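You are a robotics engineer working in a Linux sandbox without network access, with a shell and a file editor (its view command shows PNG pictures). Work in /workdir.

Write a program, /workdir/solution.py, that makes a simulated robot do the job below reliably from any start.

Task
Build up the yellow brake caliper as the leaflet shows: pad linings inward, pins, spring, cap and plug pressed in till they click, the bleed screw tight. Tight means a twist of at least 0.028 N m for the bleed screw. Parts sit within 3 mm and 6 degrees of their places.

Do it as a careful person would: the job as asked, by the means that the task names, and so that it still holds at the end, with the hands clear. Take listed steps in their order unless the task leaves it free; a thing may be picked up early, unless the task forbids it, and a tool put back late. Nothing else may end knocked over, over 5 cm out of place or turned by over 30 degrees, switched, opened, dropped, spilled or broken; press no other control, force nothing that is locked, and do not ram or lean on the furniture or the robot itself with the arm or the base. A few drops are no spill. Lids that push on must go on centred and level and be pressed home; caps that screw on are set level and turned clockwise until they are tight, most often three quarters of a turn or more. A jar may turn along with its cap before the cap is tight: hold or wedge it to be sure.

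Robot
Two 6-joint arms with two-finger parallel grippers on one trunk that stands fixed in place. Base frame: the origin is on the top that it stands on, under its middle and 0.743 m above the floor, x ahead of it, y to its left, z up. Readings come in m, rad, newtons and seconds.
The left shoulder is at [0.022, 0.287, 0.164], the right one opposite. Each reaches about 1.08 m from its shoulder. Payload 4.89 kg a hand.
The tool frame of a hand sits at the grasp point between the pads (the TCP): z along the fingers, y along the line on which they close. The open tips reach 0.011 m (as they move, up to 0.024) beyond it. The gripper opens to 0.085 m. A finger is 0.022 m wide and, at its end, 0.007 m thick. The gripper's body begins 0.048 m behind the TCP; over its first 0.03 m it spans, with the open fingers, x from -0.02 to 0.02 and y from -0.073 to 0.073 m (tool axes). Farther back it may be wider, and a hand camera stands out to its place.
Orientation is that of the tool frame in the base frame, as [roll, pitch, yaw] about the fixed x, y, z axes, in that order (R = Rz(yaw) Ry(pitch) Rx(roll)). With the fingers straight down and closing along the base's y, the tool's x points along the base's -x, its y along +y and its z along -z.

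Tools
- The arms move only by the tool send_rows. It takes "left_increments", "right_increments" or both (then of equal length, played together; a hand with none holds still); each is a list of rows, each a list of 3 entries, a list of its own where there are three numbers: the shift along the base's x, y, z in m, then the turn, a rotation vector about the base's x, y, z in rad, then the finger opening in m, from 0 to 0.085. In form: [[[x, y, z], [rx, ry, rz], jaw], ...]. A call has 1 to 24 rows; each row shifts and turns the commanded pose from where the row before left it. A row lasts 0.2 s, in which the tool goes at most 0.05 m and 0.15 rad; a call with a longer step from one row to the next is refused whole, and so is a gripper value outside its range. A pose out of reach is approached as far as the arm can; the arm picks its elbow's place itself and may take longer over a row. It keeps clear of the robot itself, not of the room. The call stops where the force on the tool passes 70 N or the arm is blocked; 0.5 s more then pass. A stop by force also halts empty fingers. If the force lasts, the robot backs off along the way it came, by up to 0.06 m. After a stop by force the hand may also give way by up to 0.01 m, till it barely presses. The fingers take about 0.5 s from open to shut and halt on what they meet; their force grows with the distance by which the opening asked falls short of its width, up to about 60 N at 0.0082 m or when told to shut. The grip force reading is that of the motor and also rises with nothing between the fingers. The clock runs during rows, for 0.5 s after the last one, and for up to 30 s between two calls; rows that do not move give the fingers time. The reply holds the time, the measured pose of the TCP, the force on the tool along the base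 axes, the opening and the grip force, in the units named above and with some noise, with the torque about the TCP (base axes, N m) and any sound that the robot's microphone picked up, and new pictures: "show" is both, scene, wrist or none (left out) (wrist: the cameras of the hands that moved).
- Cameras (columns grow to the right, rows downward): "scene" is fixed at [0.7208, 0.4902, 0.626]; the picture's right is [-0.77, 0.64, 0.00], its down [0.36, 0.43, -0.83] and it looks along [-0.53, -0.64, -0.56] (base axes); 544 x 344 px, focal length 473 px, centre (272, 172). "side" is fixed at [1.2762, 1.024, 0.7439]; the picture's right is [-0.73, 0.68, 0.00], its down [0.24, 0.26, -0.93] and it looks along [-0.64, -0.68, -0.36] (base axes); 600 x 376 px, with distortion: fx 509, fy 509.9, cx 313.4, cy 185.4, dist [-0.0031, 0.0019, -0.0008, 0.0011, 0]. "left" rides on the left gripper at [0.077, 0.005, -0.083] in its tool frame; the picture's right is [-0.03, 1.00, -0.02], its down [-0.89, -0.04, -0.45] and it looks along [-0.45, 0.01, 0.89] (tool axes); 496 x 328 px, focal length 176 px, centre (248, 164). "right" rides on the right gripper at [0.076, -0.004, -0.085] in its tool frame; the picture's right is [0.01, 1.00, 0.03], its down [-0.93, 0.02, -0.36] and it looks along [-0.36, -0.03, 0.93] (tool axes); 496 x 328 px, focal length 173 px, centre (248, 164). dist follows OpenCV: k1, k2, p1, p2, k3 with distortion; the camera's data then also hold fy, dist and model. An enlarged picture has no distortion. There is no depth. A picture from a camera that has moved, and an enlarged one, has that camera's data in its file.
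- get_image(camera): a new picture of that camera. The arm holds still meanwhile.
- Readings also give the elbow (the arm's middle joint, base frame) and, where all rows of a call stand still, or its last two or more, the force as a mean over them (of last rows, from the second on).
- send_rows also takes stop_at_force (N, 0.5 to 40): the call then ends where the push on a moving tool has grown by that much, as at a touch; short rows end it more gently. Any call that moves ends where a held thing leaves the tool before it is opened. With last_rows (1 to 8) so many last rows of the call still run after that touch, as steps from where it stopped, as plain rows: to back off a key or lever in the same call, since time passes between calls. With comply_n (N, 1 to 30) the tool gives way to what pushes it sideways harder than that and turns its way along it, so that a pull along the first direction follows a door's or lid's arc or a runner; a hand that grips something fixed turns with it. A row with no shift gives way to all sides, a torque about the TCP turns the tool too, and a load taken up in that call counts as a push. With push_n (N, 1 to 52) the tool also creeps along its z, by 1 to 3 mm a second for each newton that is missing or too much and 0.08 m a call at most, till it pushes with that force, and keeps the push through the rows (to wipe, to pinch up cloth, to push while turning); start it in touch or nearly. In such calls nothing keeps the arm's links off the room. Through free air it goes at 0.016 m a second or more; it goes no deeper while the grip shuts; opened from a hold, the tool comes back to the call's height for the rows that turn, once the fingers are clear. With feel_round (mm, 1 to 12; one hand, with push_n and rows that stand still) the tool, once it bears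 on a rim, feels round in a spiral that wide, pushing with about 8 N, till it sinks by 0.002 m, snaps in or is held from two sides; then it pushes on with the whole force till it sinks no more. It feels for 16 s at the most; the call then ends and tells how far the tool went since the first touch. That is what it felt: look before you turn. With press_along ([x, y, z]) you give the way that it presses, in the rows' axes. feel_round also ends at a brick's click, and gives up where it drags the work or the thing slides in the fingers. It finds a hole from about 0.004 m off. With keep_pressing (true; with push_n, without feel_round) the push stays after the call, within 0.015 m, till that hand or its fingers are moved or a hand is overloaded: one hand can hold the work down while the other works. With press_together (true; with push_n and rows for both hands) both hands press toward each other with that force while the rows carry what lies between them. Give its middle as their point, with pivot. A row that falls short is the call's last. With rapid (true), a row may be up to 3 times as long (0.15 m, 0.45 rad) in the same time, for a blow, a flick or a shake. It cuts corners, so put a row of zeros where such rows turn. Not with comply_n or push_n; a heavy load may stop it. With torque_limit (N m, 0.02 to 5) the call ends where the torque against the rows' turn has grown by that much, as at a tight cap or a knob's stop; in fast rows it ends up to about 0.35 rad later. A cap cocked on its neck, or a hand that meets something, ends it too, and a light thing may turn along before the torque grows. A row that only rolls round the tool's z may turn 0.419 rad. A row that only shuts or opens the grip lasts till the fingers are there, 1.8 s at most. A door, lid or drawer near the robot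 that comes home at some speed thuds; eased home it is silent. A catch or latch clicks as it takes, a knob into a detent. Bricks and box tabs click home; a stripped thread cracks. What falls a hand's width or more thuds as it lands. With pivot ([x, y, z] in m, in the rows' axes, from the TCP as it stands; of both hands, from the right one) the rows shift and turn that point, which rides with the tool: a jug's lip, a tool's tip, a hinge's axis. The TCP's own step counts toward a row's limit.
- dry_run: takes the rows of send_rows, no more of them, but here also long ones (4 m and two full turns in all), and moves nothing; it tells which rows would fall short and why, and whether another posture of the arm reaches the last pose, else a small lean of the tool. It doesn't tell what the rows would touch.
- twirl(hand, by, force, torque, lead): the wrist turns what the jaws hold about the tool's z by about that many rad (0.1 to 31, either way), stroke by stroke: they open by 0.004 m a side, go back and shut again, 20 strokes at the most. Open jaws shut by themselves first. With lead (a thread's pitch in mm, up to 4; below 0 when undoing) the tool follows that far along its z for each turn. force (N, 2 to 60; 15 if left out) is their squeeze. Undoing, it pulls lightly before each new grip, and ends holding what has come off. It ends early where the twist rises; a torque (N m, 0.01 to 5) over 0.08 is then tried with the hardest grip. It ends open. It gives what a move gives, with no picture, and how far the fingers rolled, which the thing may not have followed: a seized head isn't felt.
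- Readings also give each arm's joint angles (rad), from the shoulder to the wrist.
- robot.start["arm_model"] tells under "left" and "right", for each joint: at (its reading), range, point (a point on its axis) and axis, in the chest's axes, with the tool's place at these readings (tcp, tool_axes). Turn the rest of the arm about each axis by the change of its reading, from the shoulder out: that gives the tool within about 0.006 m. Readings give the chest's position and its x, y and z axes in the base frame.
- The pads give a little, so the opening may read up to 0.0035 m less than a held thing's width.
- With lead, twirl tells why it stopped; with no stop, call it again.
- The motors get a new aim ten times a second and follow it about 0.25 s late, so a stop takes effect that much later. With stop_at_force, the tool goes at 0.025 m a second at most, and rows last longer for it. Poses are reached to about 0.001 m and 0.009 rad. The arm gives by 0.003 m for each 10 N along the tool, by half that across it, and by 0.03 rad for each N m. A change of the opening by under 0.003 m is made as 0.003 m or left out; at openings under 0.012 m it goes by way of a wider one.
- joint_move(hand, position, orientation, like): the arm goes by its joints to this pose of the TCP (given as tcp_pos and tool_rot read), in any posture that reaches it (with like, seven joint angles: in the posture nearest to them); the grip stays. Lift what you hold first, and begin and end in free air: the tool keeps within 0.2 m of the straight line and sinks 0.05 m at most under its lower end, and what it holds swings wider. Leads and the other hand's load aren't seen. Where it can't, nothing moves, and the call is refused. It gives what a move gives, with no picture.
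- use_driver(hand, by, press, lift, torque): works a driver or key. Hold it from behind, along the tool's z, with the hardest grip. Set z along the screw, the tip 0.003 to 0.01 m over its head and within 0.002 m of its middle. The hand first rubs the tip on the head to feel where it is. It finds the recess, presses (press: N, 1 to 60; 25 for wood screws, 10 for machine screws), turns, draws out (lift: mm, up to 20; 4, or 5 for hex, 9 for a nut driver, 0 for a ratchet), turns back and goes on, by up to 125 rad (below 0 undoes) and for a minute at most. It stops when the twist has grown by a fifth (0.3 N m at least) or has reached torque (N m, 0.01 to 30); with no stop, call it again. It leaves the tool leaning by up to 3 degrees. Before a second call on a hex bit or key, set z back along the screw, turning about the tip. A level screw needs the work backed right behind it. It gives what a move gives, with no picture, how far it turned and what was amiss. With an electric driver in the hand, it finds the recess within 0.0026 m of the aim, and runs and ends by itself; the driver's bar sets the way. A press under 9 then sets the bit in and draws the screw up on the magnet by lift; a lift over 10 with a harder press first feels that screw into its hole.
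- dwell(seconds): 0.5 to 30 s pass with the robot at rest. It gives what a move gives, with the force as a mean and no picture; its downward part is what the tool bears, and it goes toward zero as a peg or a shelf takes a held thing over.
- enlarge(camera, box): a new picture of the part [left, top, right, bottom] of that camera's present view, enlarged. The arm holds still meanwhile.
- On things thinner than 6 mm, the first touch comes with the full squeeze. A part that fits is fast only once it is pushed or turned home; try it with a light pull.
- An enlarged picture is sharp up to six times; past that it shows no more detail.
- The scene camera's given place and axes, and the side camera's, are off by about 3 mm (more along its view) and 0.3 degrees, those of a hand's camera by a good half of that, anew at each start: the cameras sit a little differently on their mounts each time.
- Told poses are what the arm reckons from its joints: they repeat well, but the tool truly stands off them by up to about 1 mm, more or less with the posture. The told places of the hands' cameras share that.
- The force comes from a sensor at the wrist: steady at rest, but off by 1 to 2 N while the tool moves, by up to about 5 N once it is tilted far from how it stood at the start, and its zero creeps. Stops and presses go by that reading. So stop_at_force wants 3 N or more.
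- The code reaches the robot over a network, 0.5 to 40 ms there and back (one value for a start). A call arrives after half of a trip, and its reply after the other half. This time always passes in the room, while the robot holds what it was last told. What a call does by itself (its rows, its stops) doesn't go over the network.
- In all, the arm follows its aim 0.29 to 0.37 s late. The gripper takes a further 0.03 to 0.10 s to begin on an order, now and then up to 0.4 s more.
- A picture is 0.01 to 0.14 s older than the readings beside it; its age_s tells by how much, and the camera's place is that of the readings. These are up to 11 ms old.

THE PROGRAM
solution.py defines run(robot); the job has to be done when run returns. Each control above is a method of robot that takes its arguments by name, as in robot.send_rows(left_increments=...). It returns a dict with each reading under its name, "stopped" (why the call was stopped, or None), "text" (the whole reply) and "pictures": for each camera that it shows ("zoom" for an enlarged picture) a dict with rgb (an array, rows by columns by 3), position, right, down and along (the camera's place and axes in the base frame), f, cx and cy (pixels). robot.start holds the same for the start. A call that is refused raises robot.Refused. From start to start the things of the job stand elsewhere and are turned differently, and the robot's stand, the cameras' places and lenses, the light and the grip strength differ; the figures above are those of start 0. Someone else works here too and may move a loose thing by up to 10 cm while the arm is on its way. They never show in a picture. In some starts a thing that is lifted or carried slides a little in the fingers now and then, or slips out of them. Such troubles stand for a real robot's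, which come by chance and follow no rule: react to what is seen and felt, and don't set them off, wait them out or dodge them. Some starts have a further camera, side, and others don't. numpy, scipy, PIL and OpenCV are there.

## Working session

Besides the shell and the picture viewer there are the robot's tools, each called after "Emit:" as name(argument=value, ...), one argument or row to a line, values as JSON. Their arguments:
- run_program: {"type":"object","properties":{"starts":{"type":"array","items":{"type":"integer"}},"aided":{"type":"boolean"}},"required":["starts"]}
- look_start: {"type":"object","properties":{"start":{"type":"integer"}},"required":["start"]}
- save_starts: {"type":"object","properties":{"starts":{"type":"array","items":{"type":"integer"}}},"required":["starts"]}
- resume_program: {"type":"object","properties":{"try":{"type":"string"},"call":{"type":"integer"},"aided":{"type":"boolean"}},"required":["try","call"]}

Start 0 reads:
clock: 0.0
left_tcp_pos: [0.5422, 0.1445, 0.3376]
left_tool_rot: [3.142, 0.002, 3.141]
left_contact_force: [0.0, 0.0, 0.0]
left_torque: [0.0, 0.0, 0.0]
left_finger_gap: 0.0852
left_gripper_force: 0.1
left_joint angles: [0.276, 0.112, 0.0, 1.477, 1.59, 1.571, 0.276]
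left_elbow: [0.103, 0.4001, 0.5858]
right_tcp_pos: [0.4525, -0.3316, 0.3521]
right_tool_rot: [-3.141, 0.0, -3.14]
right_contact_force: [0.0, 0.0, 0.0]
right_torque: [0.0, 0.0, 0.0]
right_finger_gap: 0.0852
right_gripper_force: 0.1
right_joint angles: [-0.119, -0.267, 0.0, 1.787, 1.52, 1.571, -0.119]
right_elbow: [-0.0511, -0.4, 0.574]
chest position: [-0.0001, -0.0002, 0.1639]
chest axes: [[1.0, 0.0004, 0.0], [-0.0004, 1.0, 0.0], [0.0, 0.0, 1.0]]
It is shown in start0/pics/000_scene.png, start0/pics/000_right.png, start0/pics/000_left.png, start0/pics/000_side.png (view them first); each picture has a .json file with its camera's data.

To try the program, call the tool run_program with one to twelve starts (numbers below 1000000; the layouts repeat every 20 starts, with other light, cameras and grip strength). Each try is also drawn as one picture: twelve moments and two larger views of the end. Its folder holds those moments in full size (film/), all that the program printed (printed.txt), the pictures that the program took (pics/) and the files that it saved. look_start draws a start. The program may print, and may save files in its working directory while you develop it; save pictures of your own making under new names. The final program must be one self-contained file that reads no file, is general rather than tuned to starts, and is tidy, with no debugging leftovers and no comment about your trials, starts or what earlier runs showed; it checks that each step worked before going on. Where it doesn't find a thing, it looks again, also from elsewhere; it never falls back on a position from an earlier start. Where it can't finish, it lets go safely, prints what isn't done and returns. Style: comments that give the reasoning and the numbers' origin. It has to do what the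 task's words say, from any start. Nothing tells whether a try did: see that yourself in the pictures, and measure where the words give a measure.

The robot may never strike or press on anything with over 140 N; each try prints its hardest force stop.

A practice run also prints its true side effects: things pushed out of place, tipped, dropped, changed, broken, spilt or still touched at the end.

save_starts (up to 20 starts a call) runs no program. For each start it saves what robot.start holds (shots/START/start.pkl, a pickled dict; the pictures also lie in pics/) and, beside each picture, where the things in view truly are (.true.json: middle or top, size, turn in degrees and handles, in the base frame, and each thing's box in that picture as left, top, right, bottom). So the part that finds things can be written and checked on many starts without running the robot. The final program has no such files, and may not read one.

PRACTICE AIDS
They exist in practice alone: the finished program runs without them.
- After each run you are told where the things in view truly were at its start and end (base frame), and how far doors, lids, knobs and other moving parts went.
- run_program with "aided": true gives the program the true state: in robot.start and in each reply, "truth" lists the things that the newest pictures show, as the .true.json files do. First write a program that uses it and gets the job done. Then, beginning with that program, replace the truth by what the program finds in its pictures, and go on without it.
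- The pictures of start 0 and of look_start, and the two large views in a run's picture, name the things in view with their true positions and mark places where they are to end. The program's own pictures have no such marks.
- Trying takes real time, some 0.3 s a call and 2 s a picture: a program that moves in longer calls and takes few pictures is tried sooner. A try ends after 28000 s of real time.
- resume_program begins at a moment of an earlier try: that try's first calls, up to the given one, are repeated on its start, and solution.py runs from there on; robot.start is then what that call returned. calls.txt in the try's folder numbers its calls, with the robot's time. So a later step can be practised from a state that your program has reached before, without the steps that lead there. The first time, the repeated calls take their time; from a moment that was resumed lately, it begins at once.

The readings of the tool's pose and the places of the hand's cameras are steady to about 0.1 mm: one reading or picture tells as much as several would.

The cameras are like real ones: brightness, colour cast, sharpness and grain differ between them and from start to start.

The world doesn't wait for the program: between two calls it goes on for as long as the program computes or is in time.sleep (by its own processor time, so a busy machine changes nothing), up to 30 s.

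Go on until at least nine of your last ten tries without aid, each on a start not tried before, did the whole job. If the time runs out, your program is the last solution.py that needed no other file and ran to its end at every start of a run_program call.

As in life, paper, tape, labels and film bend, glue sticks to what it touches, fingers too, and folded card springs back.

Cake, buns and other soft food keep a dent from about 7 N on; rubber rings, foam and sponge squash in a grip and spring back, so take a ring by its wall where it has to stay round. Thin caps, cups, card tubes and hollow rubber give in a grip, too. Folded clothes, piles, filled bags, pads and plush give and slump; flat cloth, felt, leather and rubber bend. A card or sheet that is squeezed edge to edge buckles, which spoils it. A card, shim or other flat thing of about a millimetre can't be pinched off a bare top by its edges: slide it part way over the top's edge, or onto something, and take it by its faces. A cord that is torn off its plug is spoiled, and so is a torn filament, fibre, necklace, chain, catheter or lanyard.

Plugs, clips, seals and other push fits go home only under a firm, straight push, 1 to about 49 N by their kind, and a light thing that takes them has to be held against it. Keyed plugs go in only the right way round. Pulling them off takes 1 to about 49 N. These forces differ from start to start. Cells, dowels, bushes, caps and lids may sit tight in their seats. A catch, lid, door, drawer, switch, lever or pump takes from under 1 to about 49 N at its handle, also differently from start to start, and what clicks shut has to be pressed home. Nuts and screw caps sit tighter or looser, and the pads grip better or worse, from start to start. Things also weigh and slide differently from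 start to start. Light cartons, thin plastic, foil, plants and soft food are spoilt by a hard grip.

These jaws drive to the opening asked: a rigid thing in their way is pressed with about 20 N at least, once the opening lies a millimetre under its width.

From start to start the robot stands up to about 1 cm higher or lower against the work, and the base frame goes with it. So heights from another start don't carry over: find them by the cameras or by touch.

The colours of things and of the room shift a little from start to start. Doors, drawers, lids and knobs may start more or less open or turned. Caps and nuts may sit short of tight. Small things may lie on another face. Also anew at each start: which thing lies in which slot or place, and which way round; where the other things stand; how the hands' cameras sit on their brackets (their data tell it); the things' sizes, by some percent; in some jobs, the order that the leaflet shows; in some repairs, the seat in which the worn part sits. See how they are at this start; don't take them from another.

```bash
cd /workdir; ls -laR . | head -50; cat start0/pics/*.json; nproc; free -g
```

```text
.:
total 16
drwxr-xr-x  4 agent agent 4096 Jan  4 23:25 .
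drwxr-xr-x 22 root  root  4096 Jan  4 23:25 ..
drwxr-xr-x  2 agent agent 4096 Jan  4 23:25 pics
drwxr-xr-x  3 agent agent 4096 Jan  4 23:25 start0

./pics:
total 8
drwxr-xr-x 2 agent agent 4096 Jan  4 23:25 .
drwxr-xr-x 4 agent agent 4096 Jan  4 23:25 ..

./start0:
total 12
drwxr-xr-x 3 agent agent 4096 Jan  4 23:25 .
drwxr-xr-x 4 agent agent 4096 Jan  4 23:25 ..
drwxr-xr-x 2 agent agent 4096 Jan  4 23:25 pics

./start0/pics:
total 1040
drwxr-xr-x 2 agent agent   4096 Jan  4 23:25 .
drwxr-xr-x 3 agent agent   4096 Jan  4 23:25 ..
-rw-r--r-- 1 agent agent    198 Jan  1  1970 000_left.json
-rw-r--r-- 1 agent agent 169519 Jan  1  1970 000_left.png
-rw-r--r-- 1 agent agent    201 Jan  1  1970 000_right.json
-rw-r--r-- 1 agent agent 233858 Jan  1  1970 000_right.png
-rw-r--r-- 1 agent agent    197 Jan  1  1970 000_scene.json
-rw-r--r-- 1 agent agent 266733 Jan  1  1970 000_scene.png
-rw-r--r-- 1 agent agent    276 Jan  1  1970 000_side.json
-rw-r--r-- 1 agent agent 356630 Jan  1  1970 000_side.png
{"position": [0.4652, 0.1499, 0.4219], "right": [0.0314, 0.9993, 0.0218], "down": [0.8926, -0.0379, 0.4493], "along": [0.4498, 0.0054, -0.8931], "f": 176.4, "cx": 248.0, "cy": 164.0, "age_s": 0.028}{"position": [0.3768, -0.3342, 0.4366], "right": [-0.0085, 0.9994, -0.0327], "down": [0.9347, 0.0196, 0.3551], "along": [0.3555, -0.0276, -0.9342], "f": 173.4, "cx": 248.0, "cy": 164.0, "age_s": 0.043}{"position": [0.7208, 0.4902, 0.626], "right": [-0.7706, 0.6373, 0.0], "down": [0.3572, 0.4319, -0.8282], "along": [-0.5278, -0.6382, -0.5605], "f": 472.6, "cx": 272.0, "cy": 172.0, "age_s": 0.056}{"position": [1.2762, 1.024, 0.7439], "right": [-0.7301, 0.6833, 0.0], "down": [0.2444, 0.2611, -0.9339], "along": [-0.6381, -0.6818, -0.3577], "f": 509.0, "cx": 313.4, "cy": 185.4, "fy": 509.9, "dist":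 [-0.0031, 0.0019, -0.0008, 0.0011, 0], "model": "radial", "age_s": 0.058}2
               total        used        free      shared  buff/cache   available
Mem:               3           0           3           0           0           3
Swap:              0           0           0
```

View /workdir/start0/pics/000_scene.png

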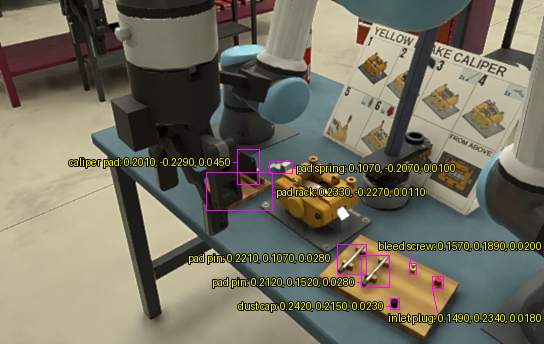

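View /workdir/start0/pics/000_right.png

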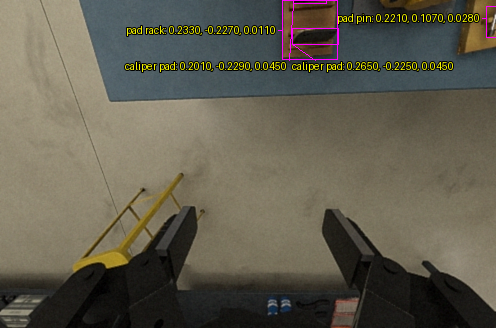

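View /workdir/start0/pics/000_left.png

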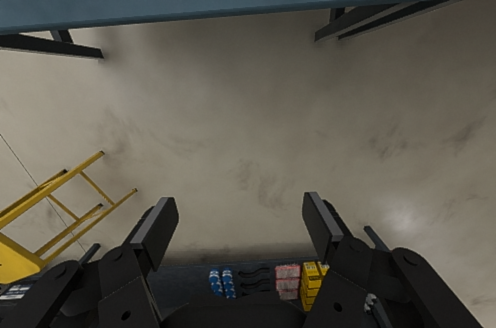

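View /workdir/start0/pics/000_side.png

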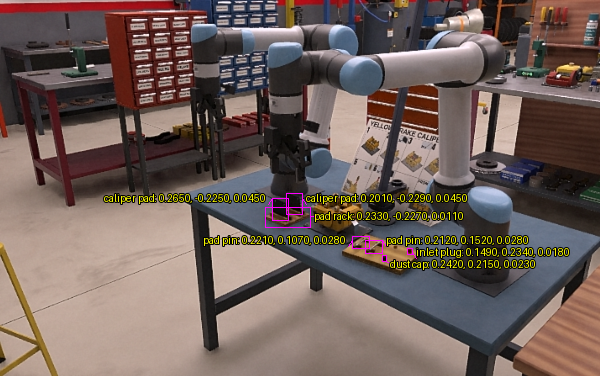

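Emit:
save_starts(
  starts=[0,1,2,3,4,5,6,7,8,9,10,11,12,13,14,15,16,17,18,19],
)

```text
shots/0: start.pkl, pics/000_scene.true.json, pics/000_right.true.json, pics/000_left.true.json, pics/000_side.true.json
shots/1: start.pkl, pics/000_scene.true.json, pics/000_right.true.json, pics/000_left.true.json, pics/000_side.true.json
shots/2: start.pkl, pics/000_scene.true.json, pics/000_right.true.json, pics/000_left.true.json, pics/000_side.true.json
shots/3: start.pkl, pics/000_scene.true.json, pics/000_right.true.json, pics/000_left.true.json, pics/000_side.true.json
shots/4: start.pkl, pics/000_scene.true.json, pics/000_right.true.json, pics/000_left.true.json, pics/000_side.true.json
shots/5: start.pkl, pics/000_scene.true.json, pics/000_right.true.json, pics/000_left.true.json, pics/000_side.true.json
shots/6: start.pkl, pics/000_scene.true.json, pics/000_right.true.json, pics/000_left.true.json, pics/000_side.true.json
shots/7: start.pkl, pics/000_scene.true.json, pics/000_right.true.json, pics/000_left.true.json, pics/000_side.true.json
shots/8: start.pkl, pics/000_scene.true.json, pics/000_right.true.json, pics/000_left.true.json, pics/000_side.true.json
shots/9: start.pkl, pics/000_scene.true.json, pics/000_right.true.json, pics/000_left.true.json, pics/000_side.true.json
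shots/10: start.pkl, pics/000_scene.true.json, pics/000_right.true.json, pics/000_left.true.json, pics/000_side.true.json
shots/11: start.pkl, pics/000_scene.true.json, pics/000_right.true.json, pics/000_left.true.json, pics/000_side.true.json
shots/12: start.pkl, pics/000_scene.true.json, pics/000_right.true.json, pics/000_left.true.json, pics/000_side.true.json
shots/13: start.pkl, pics/000_scene.true.json, pics/000_right.true.json, pics/000_left.true.json, pics/000_side.true.json
shots/14: start.pkl, pics/000_scene.true.json, pics/000_right.true.json, pics/000_left.true.json, pics/000_side.true.json
shots/15: start.pkl, pics/000_scene.true.json, pics/000_right.true.json, pics/000_left.true.json, pics/000_side.true.json
shots/16: start.pkl, pics/000_scene.true.json, pics/000_right.true.json, pics/000_left.true.json, pics/000_side.true.json
shots/17: start.pkl, pics/000_scene.true.json, pics/000_right.true.json, pics/000_left.true.json, pics/000_side.true.json
shots/18: start.pkl, pics/000_scene.true.json, pics/000_right.true.json, pics/000_left.true.json, pics/000_side.true.json
shots/19: start.pkl, pics/000_scene.true.json, pics/000_right.true.json, pics/000_left.true.json, pics/000_side.true.json
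```

```bash
cd /workdir; ls shots/0 shots/0/pics; for f in shots/0/pics/*.true.json; do echo $f; cat $f; echo; done; python3 -c "
import pickle
d=pickle.load(open('shots/0/start.pkl','rb'))
for k,v in d.items():
    if k=='pictures':
        for c,p in v.items(): print(c,{a:(b.shape if hasattr(b,'shape') and a=='rgb' else b) for a,b in p.items()})
    else: print(k,repr(v))
"; python3 -V; pip list 2>/dev/null
```

```text
shots/0:
pics
start.pkl

shots/0/pics:
000_left.json
000_left.png
000_left.true.json
000_right.json
000_right.png
000_right.true.json
000_scene.json
000_scene.png
000_scene.true.json
000_side.json
000_side.png
000_side.true.json
shots/0/pics/000_left.true.json
{"time_s": 0.0, "things": [{"name": "caliper pad", "centre": [0.265, -0.225, 0.045], "size": [0.07, 0.014, 0.069], "yaw": -86.0, "tilt": 0, "foot_top_z": [0.01, 0.079]}, {"name": "caliper pad", "centre": [0.201, -0.229, 0.045], "size": [0.07, 0.014, 0.069], "yaw": -86.0, "tilt": 0, "foot_top_z": [0.01, 0.079]}, {"name": "pad pin", "centre": [0.221, 0.107, 0.028], "size": [0.009, 0.009, 0.089], "yaw": 101.0, "tilt": 90, "foot_top_z": [0.022, 0.033]}, {"name": "pad pin", "centre": [0.212, 0.152, 0.028], "size": [0.009, 0.009, 0.089], "yaw": 101.0, "tilt": 90, "foot_top_z": [0.022, 0.033]}, {"name": "pad spring", "centre": [0.107, -0.207, 0.01], "size": [0.093, 0.02, 0.026], "yaw": 99.0, "tilt": 0, "foot_top_z": [-0.003, 0.023]}, {"name": "bleed screw", "centre": [0.157, 0.189, 0.02], "size": [0.012, 0.01, 0.03], "yaw": -94.0, "tilt": 0, "foot_top_z": [0.005, 0.035]}, {"name": "dust cap", "centre": [0.242, 0.215, 0.023], "size": [0.013, 0.013, 0.014], "yaw": 118.0, "tilt": 0, "foot_top_z": [0.016, 0.03]}, {"name": "inlet plug", "centre": [0.149, 0.234, 0.018], "size": [0.017, 0.017, 0.022], "yaw": -12.0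, "tilt": 0, "foot_top_z": [0.006, 0.029]}, {"name": "pad rack", "centre": [0.233, -0.227, 0.011], "size": [0.102, 0.12, 0.028], "yaw": 94.0, "tilt": 0, "foot_top_z": [-0.003, 0.025]}]}
shots/0/pics/000_right.true.json
{"time_s": 0.0, "things": [{"name": "caliper pad", "centre": [0.265, -0.225, 0.045], "size": [0.07, 0.014, 0.069], "yaw": -86.0, "tilt": 0, "foot_top_z": [0.01, 0.079], "box": [292, 28, 338, 44]}, {"name": "caliper pad", "centre": [0.201, -0.229, 0.045], "size": [0.07, 0.014, 0.069], "yaw": -86.0, "tilt": 0, "foot_top_z": [0.01, 0.079], "box": [293, 0, 326, 3]}, {"name": "pad pin", "centre": [0.221, 0.107, 0.028], "size": [0.009, 0.009, 0.089], "yaw": 101.0, "tilt": 90, "foot_top_z": [0.022, 0.033], "box": [486, 6, 496, 37]}, {"name": "pad pin", "centre": [0.212, 0.152, 0.028], "size": [0.009, 0.009, 0.089], "yaw": 101.0, "tilt": 90, "foot_top_z": [0.022, 0.033]}, {"name": "pad spring", "centre": [0.107, -0.207, 0.01], "size": [0.093, 0.02, 0.026], "yaw": 99.0, "tilt": 0, "foot_top_z": [-0.003, 0.023]}, {"name": "bleed screw", "centre": [0.157, 0.189, 0.02], "size": [0.012, 0.01, 0.03], "yaw": -94.0, "tilt": 0, "foot_top_z": [0.005, 0.035]}, {"name": "dust cap", "centre": [0.242, 0.215, 0.023], "size": [0.013, 0.013, 0.014], "yaw": 118.0, "tilt": 0, "foot_top_z": [0.016, 0.03]}, {"name": "inlet plug", "centre": [0.149, 0.234, 0.018], "size": [0.017, 0.017, 0.022], "yaw": -12.0, "tilt": 0, "foot_top_z": [0.006, 0.029]}, {"name": "pad rack", "centre": [0.233, -0.227, 0.011], "size": [0.102, 0.12, 0.028], "yaw": 94.0, "tilt": 0, "foot_top_z": [-0.003, 0.025], "box": [282, 0, 337, 59]}]}
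shots/0/pics/000_scene.true.json
{"time_s": 0.0, "things": [{"name": "caliper pad", "centre": [0.265, -0.225, 0.045], "size": [0.07, 0.014, 0.069], "yaw": -86.0, "tilt": 0, "foot_top_z": [0.01, 0.079]}, {"name": "caliper pad", "centre": [0.201, -0.229, 0.045], "size": [0.07, 0.014, 0.069], "yaw": -86.0, "tilt": 0, "foot_top_z": [0.01, 0.079], "box": [237, 149, 259, 184]}, {"name": "pad pin", "centre": [0.221, 0.107, 0.028], "size": [0.009, 0.009, 0.089], "yaw": 101.0, "tilt": 90, "foot_top_z": [0.022, 0.033], "box": [337, 244, 366, 274]}, {"name": "pad pin", "centre": [0.212, 0.152, 0.028], "size": [0.009, 0.009, 0.089], "yaw": 101.0, "tilt": 90, "foot_top_z": [0.022, 0.033], "box": [361, 255, 389, 287]}, {"name": "pad spring", "centre": [0.107, -0.207, 0.01], "size": [0.093, 0.02, 0.026], "yaw": 99.0, "tilt": 0, "foot_top_z": [-0.003, 0.023], "box": [269, 161, 292, 173]}, {"name": "bleed screw", "centre": [0.157, 0.189, 0.02], "size": [0.012, 0.01, 0.03], "yaw": -94.0, "tilt": 0, "foot_top_z": [0.005, 0.035], "box": [409, 263, 416, 274]}, {"name": "dust cap", "centre": [0.242, 0.215, 0.023], "size": [0.013, 0.013, 0.014], "yaw": 118.0, "tilt": 0, "foot_top_z": [0.016, 0.03], "box": [390, 298, 399, 309]}, {"name": "inlet plug", "centre": [0.149, 0.234, 0.018], "size": [0.017, 0.017, 0.022], "yaw": -12.0, "tilt": 0, "foot_top_z": [0.006, 0.029], "box": [432, 276, 443, 288]}, {"name": "pad rack", "centre": [0.233, -0.227, 0.011], "size": [0.102, 0.12, 0.028], "yaw": 94.0, "tilt": 0, "foot_top_z": [-0.003, 0.025], "box": [206, 172, 272, 210]}]}
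shots/0/pics/000_side.true.json
{"time_s": 0.0, "things": [{"name": "caliper pad", "centre": [0.265, -0.225, 0.045], "size": [0.07, 0.014, 0.069], "yaw": -86.0, "tilt": 0, "foot_top_z": [0.01, 0.079], "box": [272, 198, 288, 220]}, {"name": "caliper pad", "centre": [0.201, -0.229, 0.045], "size": [0.07, 0.014, 0.069], "yaw": -86.0, "tilt": 0, "foot_top_z": [0.01, 0.079], "box": [286, 193, 302, 214]}, {"name": "pad pin", "centre": [0.221, 0.107, 0.028], "size": [0.009, 0.009, 0.089], "yaw": 101.0, "tilt": 90, "foot_top_z": [0.022, 0.033], "box": [352, 236, 369, 248]}, {"name": "pad pin", "centre": [0.212, 0.152, 0.028], "size": [0.009, 0.009, 0.089], "yaw": 101.0, "tilt": 90, "foot_top_z": [0.022, 0.033], "box": [365, 240, 382, 253]}, {"name": "pad spring", "centre": [0.107, -0.207, 0.01], "size": [0.093, 0.02, 0.026], "yaw": 99.0, "tilt": 0, "foot_top_z": [-0.003, 0.023]}, {"name": "bleed screw", "centre": [0.157, 0.189, 0.02], "size": [0.012, 0.01, 0.03], "yaw": -94.0, "tilt": 0, "foot_top_z": [0.005, 0.035]}, {"name": "dust cap", "centre": [0.242, 0.215, 0.023], "size": [0.013, 0.013, 0.014], "yaw": 118.0, "tilt": 0, "foot_top_z": [0.016, 0.03], "box": [382, 255, 386, 261]}, {"name": "inlet plug", "centre": [0.149, 0.234, 0.018], "size": [0.017, 0.017, 0.022], "yaw": -12.0, "tilt": 0, "foot_top_z": [0.006, 0.029], "box": [407, 248, 412, 254]}, {"name": "pad rack", "centre": [0.233, -0.227, 0.011], "size": [0.102, 0.12, 0.028], "yaw": 94.0, "tilt": 0, "foot_top_z": [-0.003, 0.025], "box": [265, 207, 310, 227]}]}
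stopped None
text 'clock: 0.0\nleft_tcp_pos: [0.5422, 0.1445, 0.3376]\nleft_tool_rot: [3.142, 0.002, 3.141]\nleft_contact_force: [0.0, 0.0, 0.0]\nleft_torque: [0.0, 0.0, 0.0]\nleft_finger_gap: 0.0852\nleft_gripper_force: 0.1\nleft_joint angles: [0.276, 0.112, 0.0, 1.477, 1.59, 1.571, 0.276]\nleft_elbow: [0.103, 0.4001, 0.5858]\nright_tcp_pos: [0.4525, -0.3316, 0.3521]\nright_tool_rot: [-3.141, 0.0, -3.14]\nright_contact_force: [0.0, 0.0, 0.0]\nright_torque: [0.0, 0.0, 0.0]\nright_finger_gap: 0.0852\nright_gripper_force: 0.1\nright_joint angles: [-0.119, -0.267, 0.0, 1.787, 1.52, 1.571, -0.119]\nright_elbow: [-0.0511, -0.4, 0.574]\nchest position: [-0.0001, -0.0002, 0.1639]\nchest axes: [[1.0, 0.0004, 0.0], [-0.0004, 1.0, 0.0], [0.0, 0.0, 1.0]]'
clock 0.0
left_tcp_pos [0.5422, 0.1445, 0.3376]
left_tool_rot [3.142, 0.002, 3.141]
left_contact_force [0.0, 0.0, 0.0]
left_torque [0.0, 0.0, 0.0]
left_finger_gap 0.0852
left_gripper_force 0.1
left_joint angles [0.276, 0.112, 0.0, 1.477, 1.59, 1.571, 0.276]
left_elbow [0.103, 0.4001, 0.5858]
right_tcp_pos [0.4525, -0.3316, 0.3521]
right_tool_rot [-3.141, 0.0, -3.14]
right_contact_force [0.0, 0.0, 0.0]
right_torque [0.0, 0.0, 0.0]
right_finger_gap 0.0852
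right_gripper_force 0.1
right_joint angles [-0.119, -0.267, 0.0, 1.787, 1.52, 1.571, -0.119]
right_elbow [-0.0511, -0.4, 0.574]
chest position [-0.0001, -0.0002, 0.1639]
chest axes [[1.0, 0.0004, 0.0], [-0.0004, 1.0, 0.0], [0.0, 0.0, 1.0]]
scene {'position': array([0.7208, 0.4902, 0.626 ]), 'right': array([-0.7706,  0.6373,  0.    ]), 'down': array([ 0.3572,  0.4319, -0.8282]), 'along': array([-0.5278, -0.6382, -0.5605]), 'f': 472.6, 'cx': 272.0, 'cy': 172.0, 'age_s': 0.056, 'rgb': (344, 544, 3)}
right {'position': array([ 0.3768, -0.3342,  0.4366]), 'right': array([-0.0085,  0.9994, -0.0327]), 'down': array([0.9347, 0.0196, 0.3551]), 'along': array([ 0.3555, -0.0276, -0.9342]), 'f': 173.4, 'cx': 248.0, 'cy': 164.0, 'age_s': 0.043, 'rgb': (328, 496, 3)}
left {'position': array([0.4652, 0.1499, 0.4219]), 'right': array([0.0314, 0.9993, 0.0218]), 'down': array([ 0.8926, -0.0379,  0.4493]), 'along': array([ 0.4498,  0.0054, -0.8931]), 'f': 176.4, 'cx': 248.0, 'cy': 164.0, 'age_s': 0.028, 'rgb': (328, 496, 3)}
side {'position': array([1.2762, 1.024 , 0.7439]), 'right': array([-0.7301,  0.6833,  0.    ]), 'down': array([ 0.2444,  0.2611, -0.9339]), 'along': array([-0.6381, -0.6818, -0.3577]), 'f': 509.0, 'cx': 313.4, 'cy': 185.4, 'fy': 509.9, 'dist': array([-0.0031,  0.0019, -0.0008,  0.0011,  0.    ]), 'model': 'radial', 'age_s': 0.058, 'rgb': (376, 600, 3)}
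arm_model {'left': {'at': [0.27594, 0.11083, 0.0, 1.47742, 1.5893, 1.57132, 0.27611], 'range': [[-2.96706, 2.96706], [-1.65806, 1.95477], [0.0, 0.0], [0.03491, 2.86234], [-1.15192, 4.76475], [-2.96706, 2.96706], [-3.05433, 3.05433]], 'point': [[0.06, 0.42, 0.0], [0.0224, 0.2872, 0.0], [0.0224, 0.2872, 0.0], [0.1033, 0.4005, 0.4224], [0.4804, 0.2937, 0.4156], [0.4458, 0.1715, 0.4156], [0.5422, 0.1442, 0.3157]], 'axis': [[0.0, 0.0, -1.0], [0.2725, 0.9622, 0.0], [0.0, 0.0, 0.0], [0.2725, 0.9622, 0.0], [-0.2725, -0.9622, 0.0], [0.9622, -0.2725, 0.0012], [-0.0013, -0.0002, 1.0]], 'slides': [False, False, False, False, False, False, False], 'tcp': [0.5424, 0.1443, 0.1737], 'tool_axes': [[-1.0, -0.0002, -0.0013], [-0.0002, 1.0, 0.0002], [0.0013, 0.0002, -1.0]]}, 'right': {'at': [-0.11851, -0.26756, 0.0, 1.78704, 1.51948, 1.57115, -0.11886], 'range': [[-2.96706, 2.96706], [-1.65806, 1.95477], [0.0, 0.0], [0.03491, 2.86234], [-1.15192, 4.76475], [-2.96706, 2.96706], [-3.05433, 3.05433]], 'point': [[0.06, -0.42, 0.0], [0.0763, -0.283, 0.0], [0.0763, -0.283, 0.0], [-0.0508, -0.3998, 0.4099], [0.338, -0.446, 0.43], [0.353, -0.3199, 0.43], [0.4523, -0.3318, 0.33]], 'axis': [[0.0, 0.0, 1.0], [0.1182, 0.993, 0.0], [0.0, 0.0, 0.0], [0.1182, 0.993, 0.0], [-0.1182, -0.993, 0.0], [-0.993, 0.1182, -0.0001], [0.0, -0.0004, -1.0]], 'slides': [False, False, False, False, False, False, False], 'tcp': [0.4523, -0.3318, 0.188], 'tool_axes': [[-1.0, -0.0005, 0.0], [-0.0005, 1.0, -0.0004], [0.0, -0.0004, -1.0]]}}
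Python 3.13.15
```

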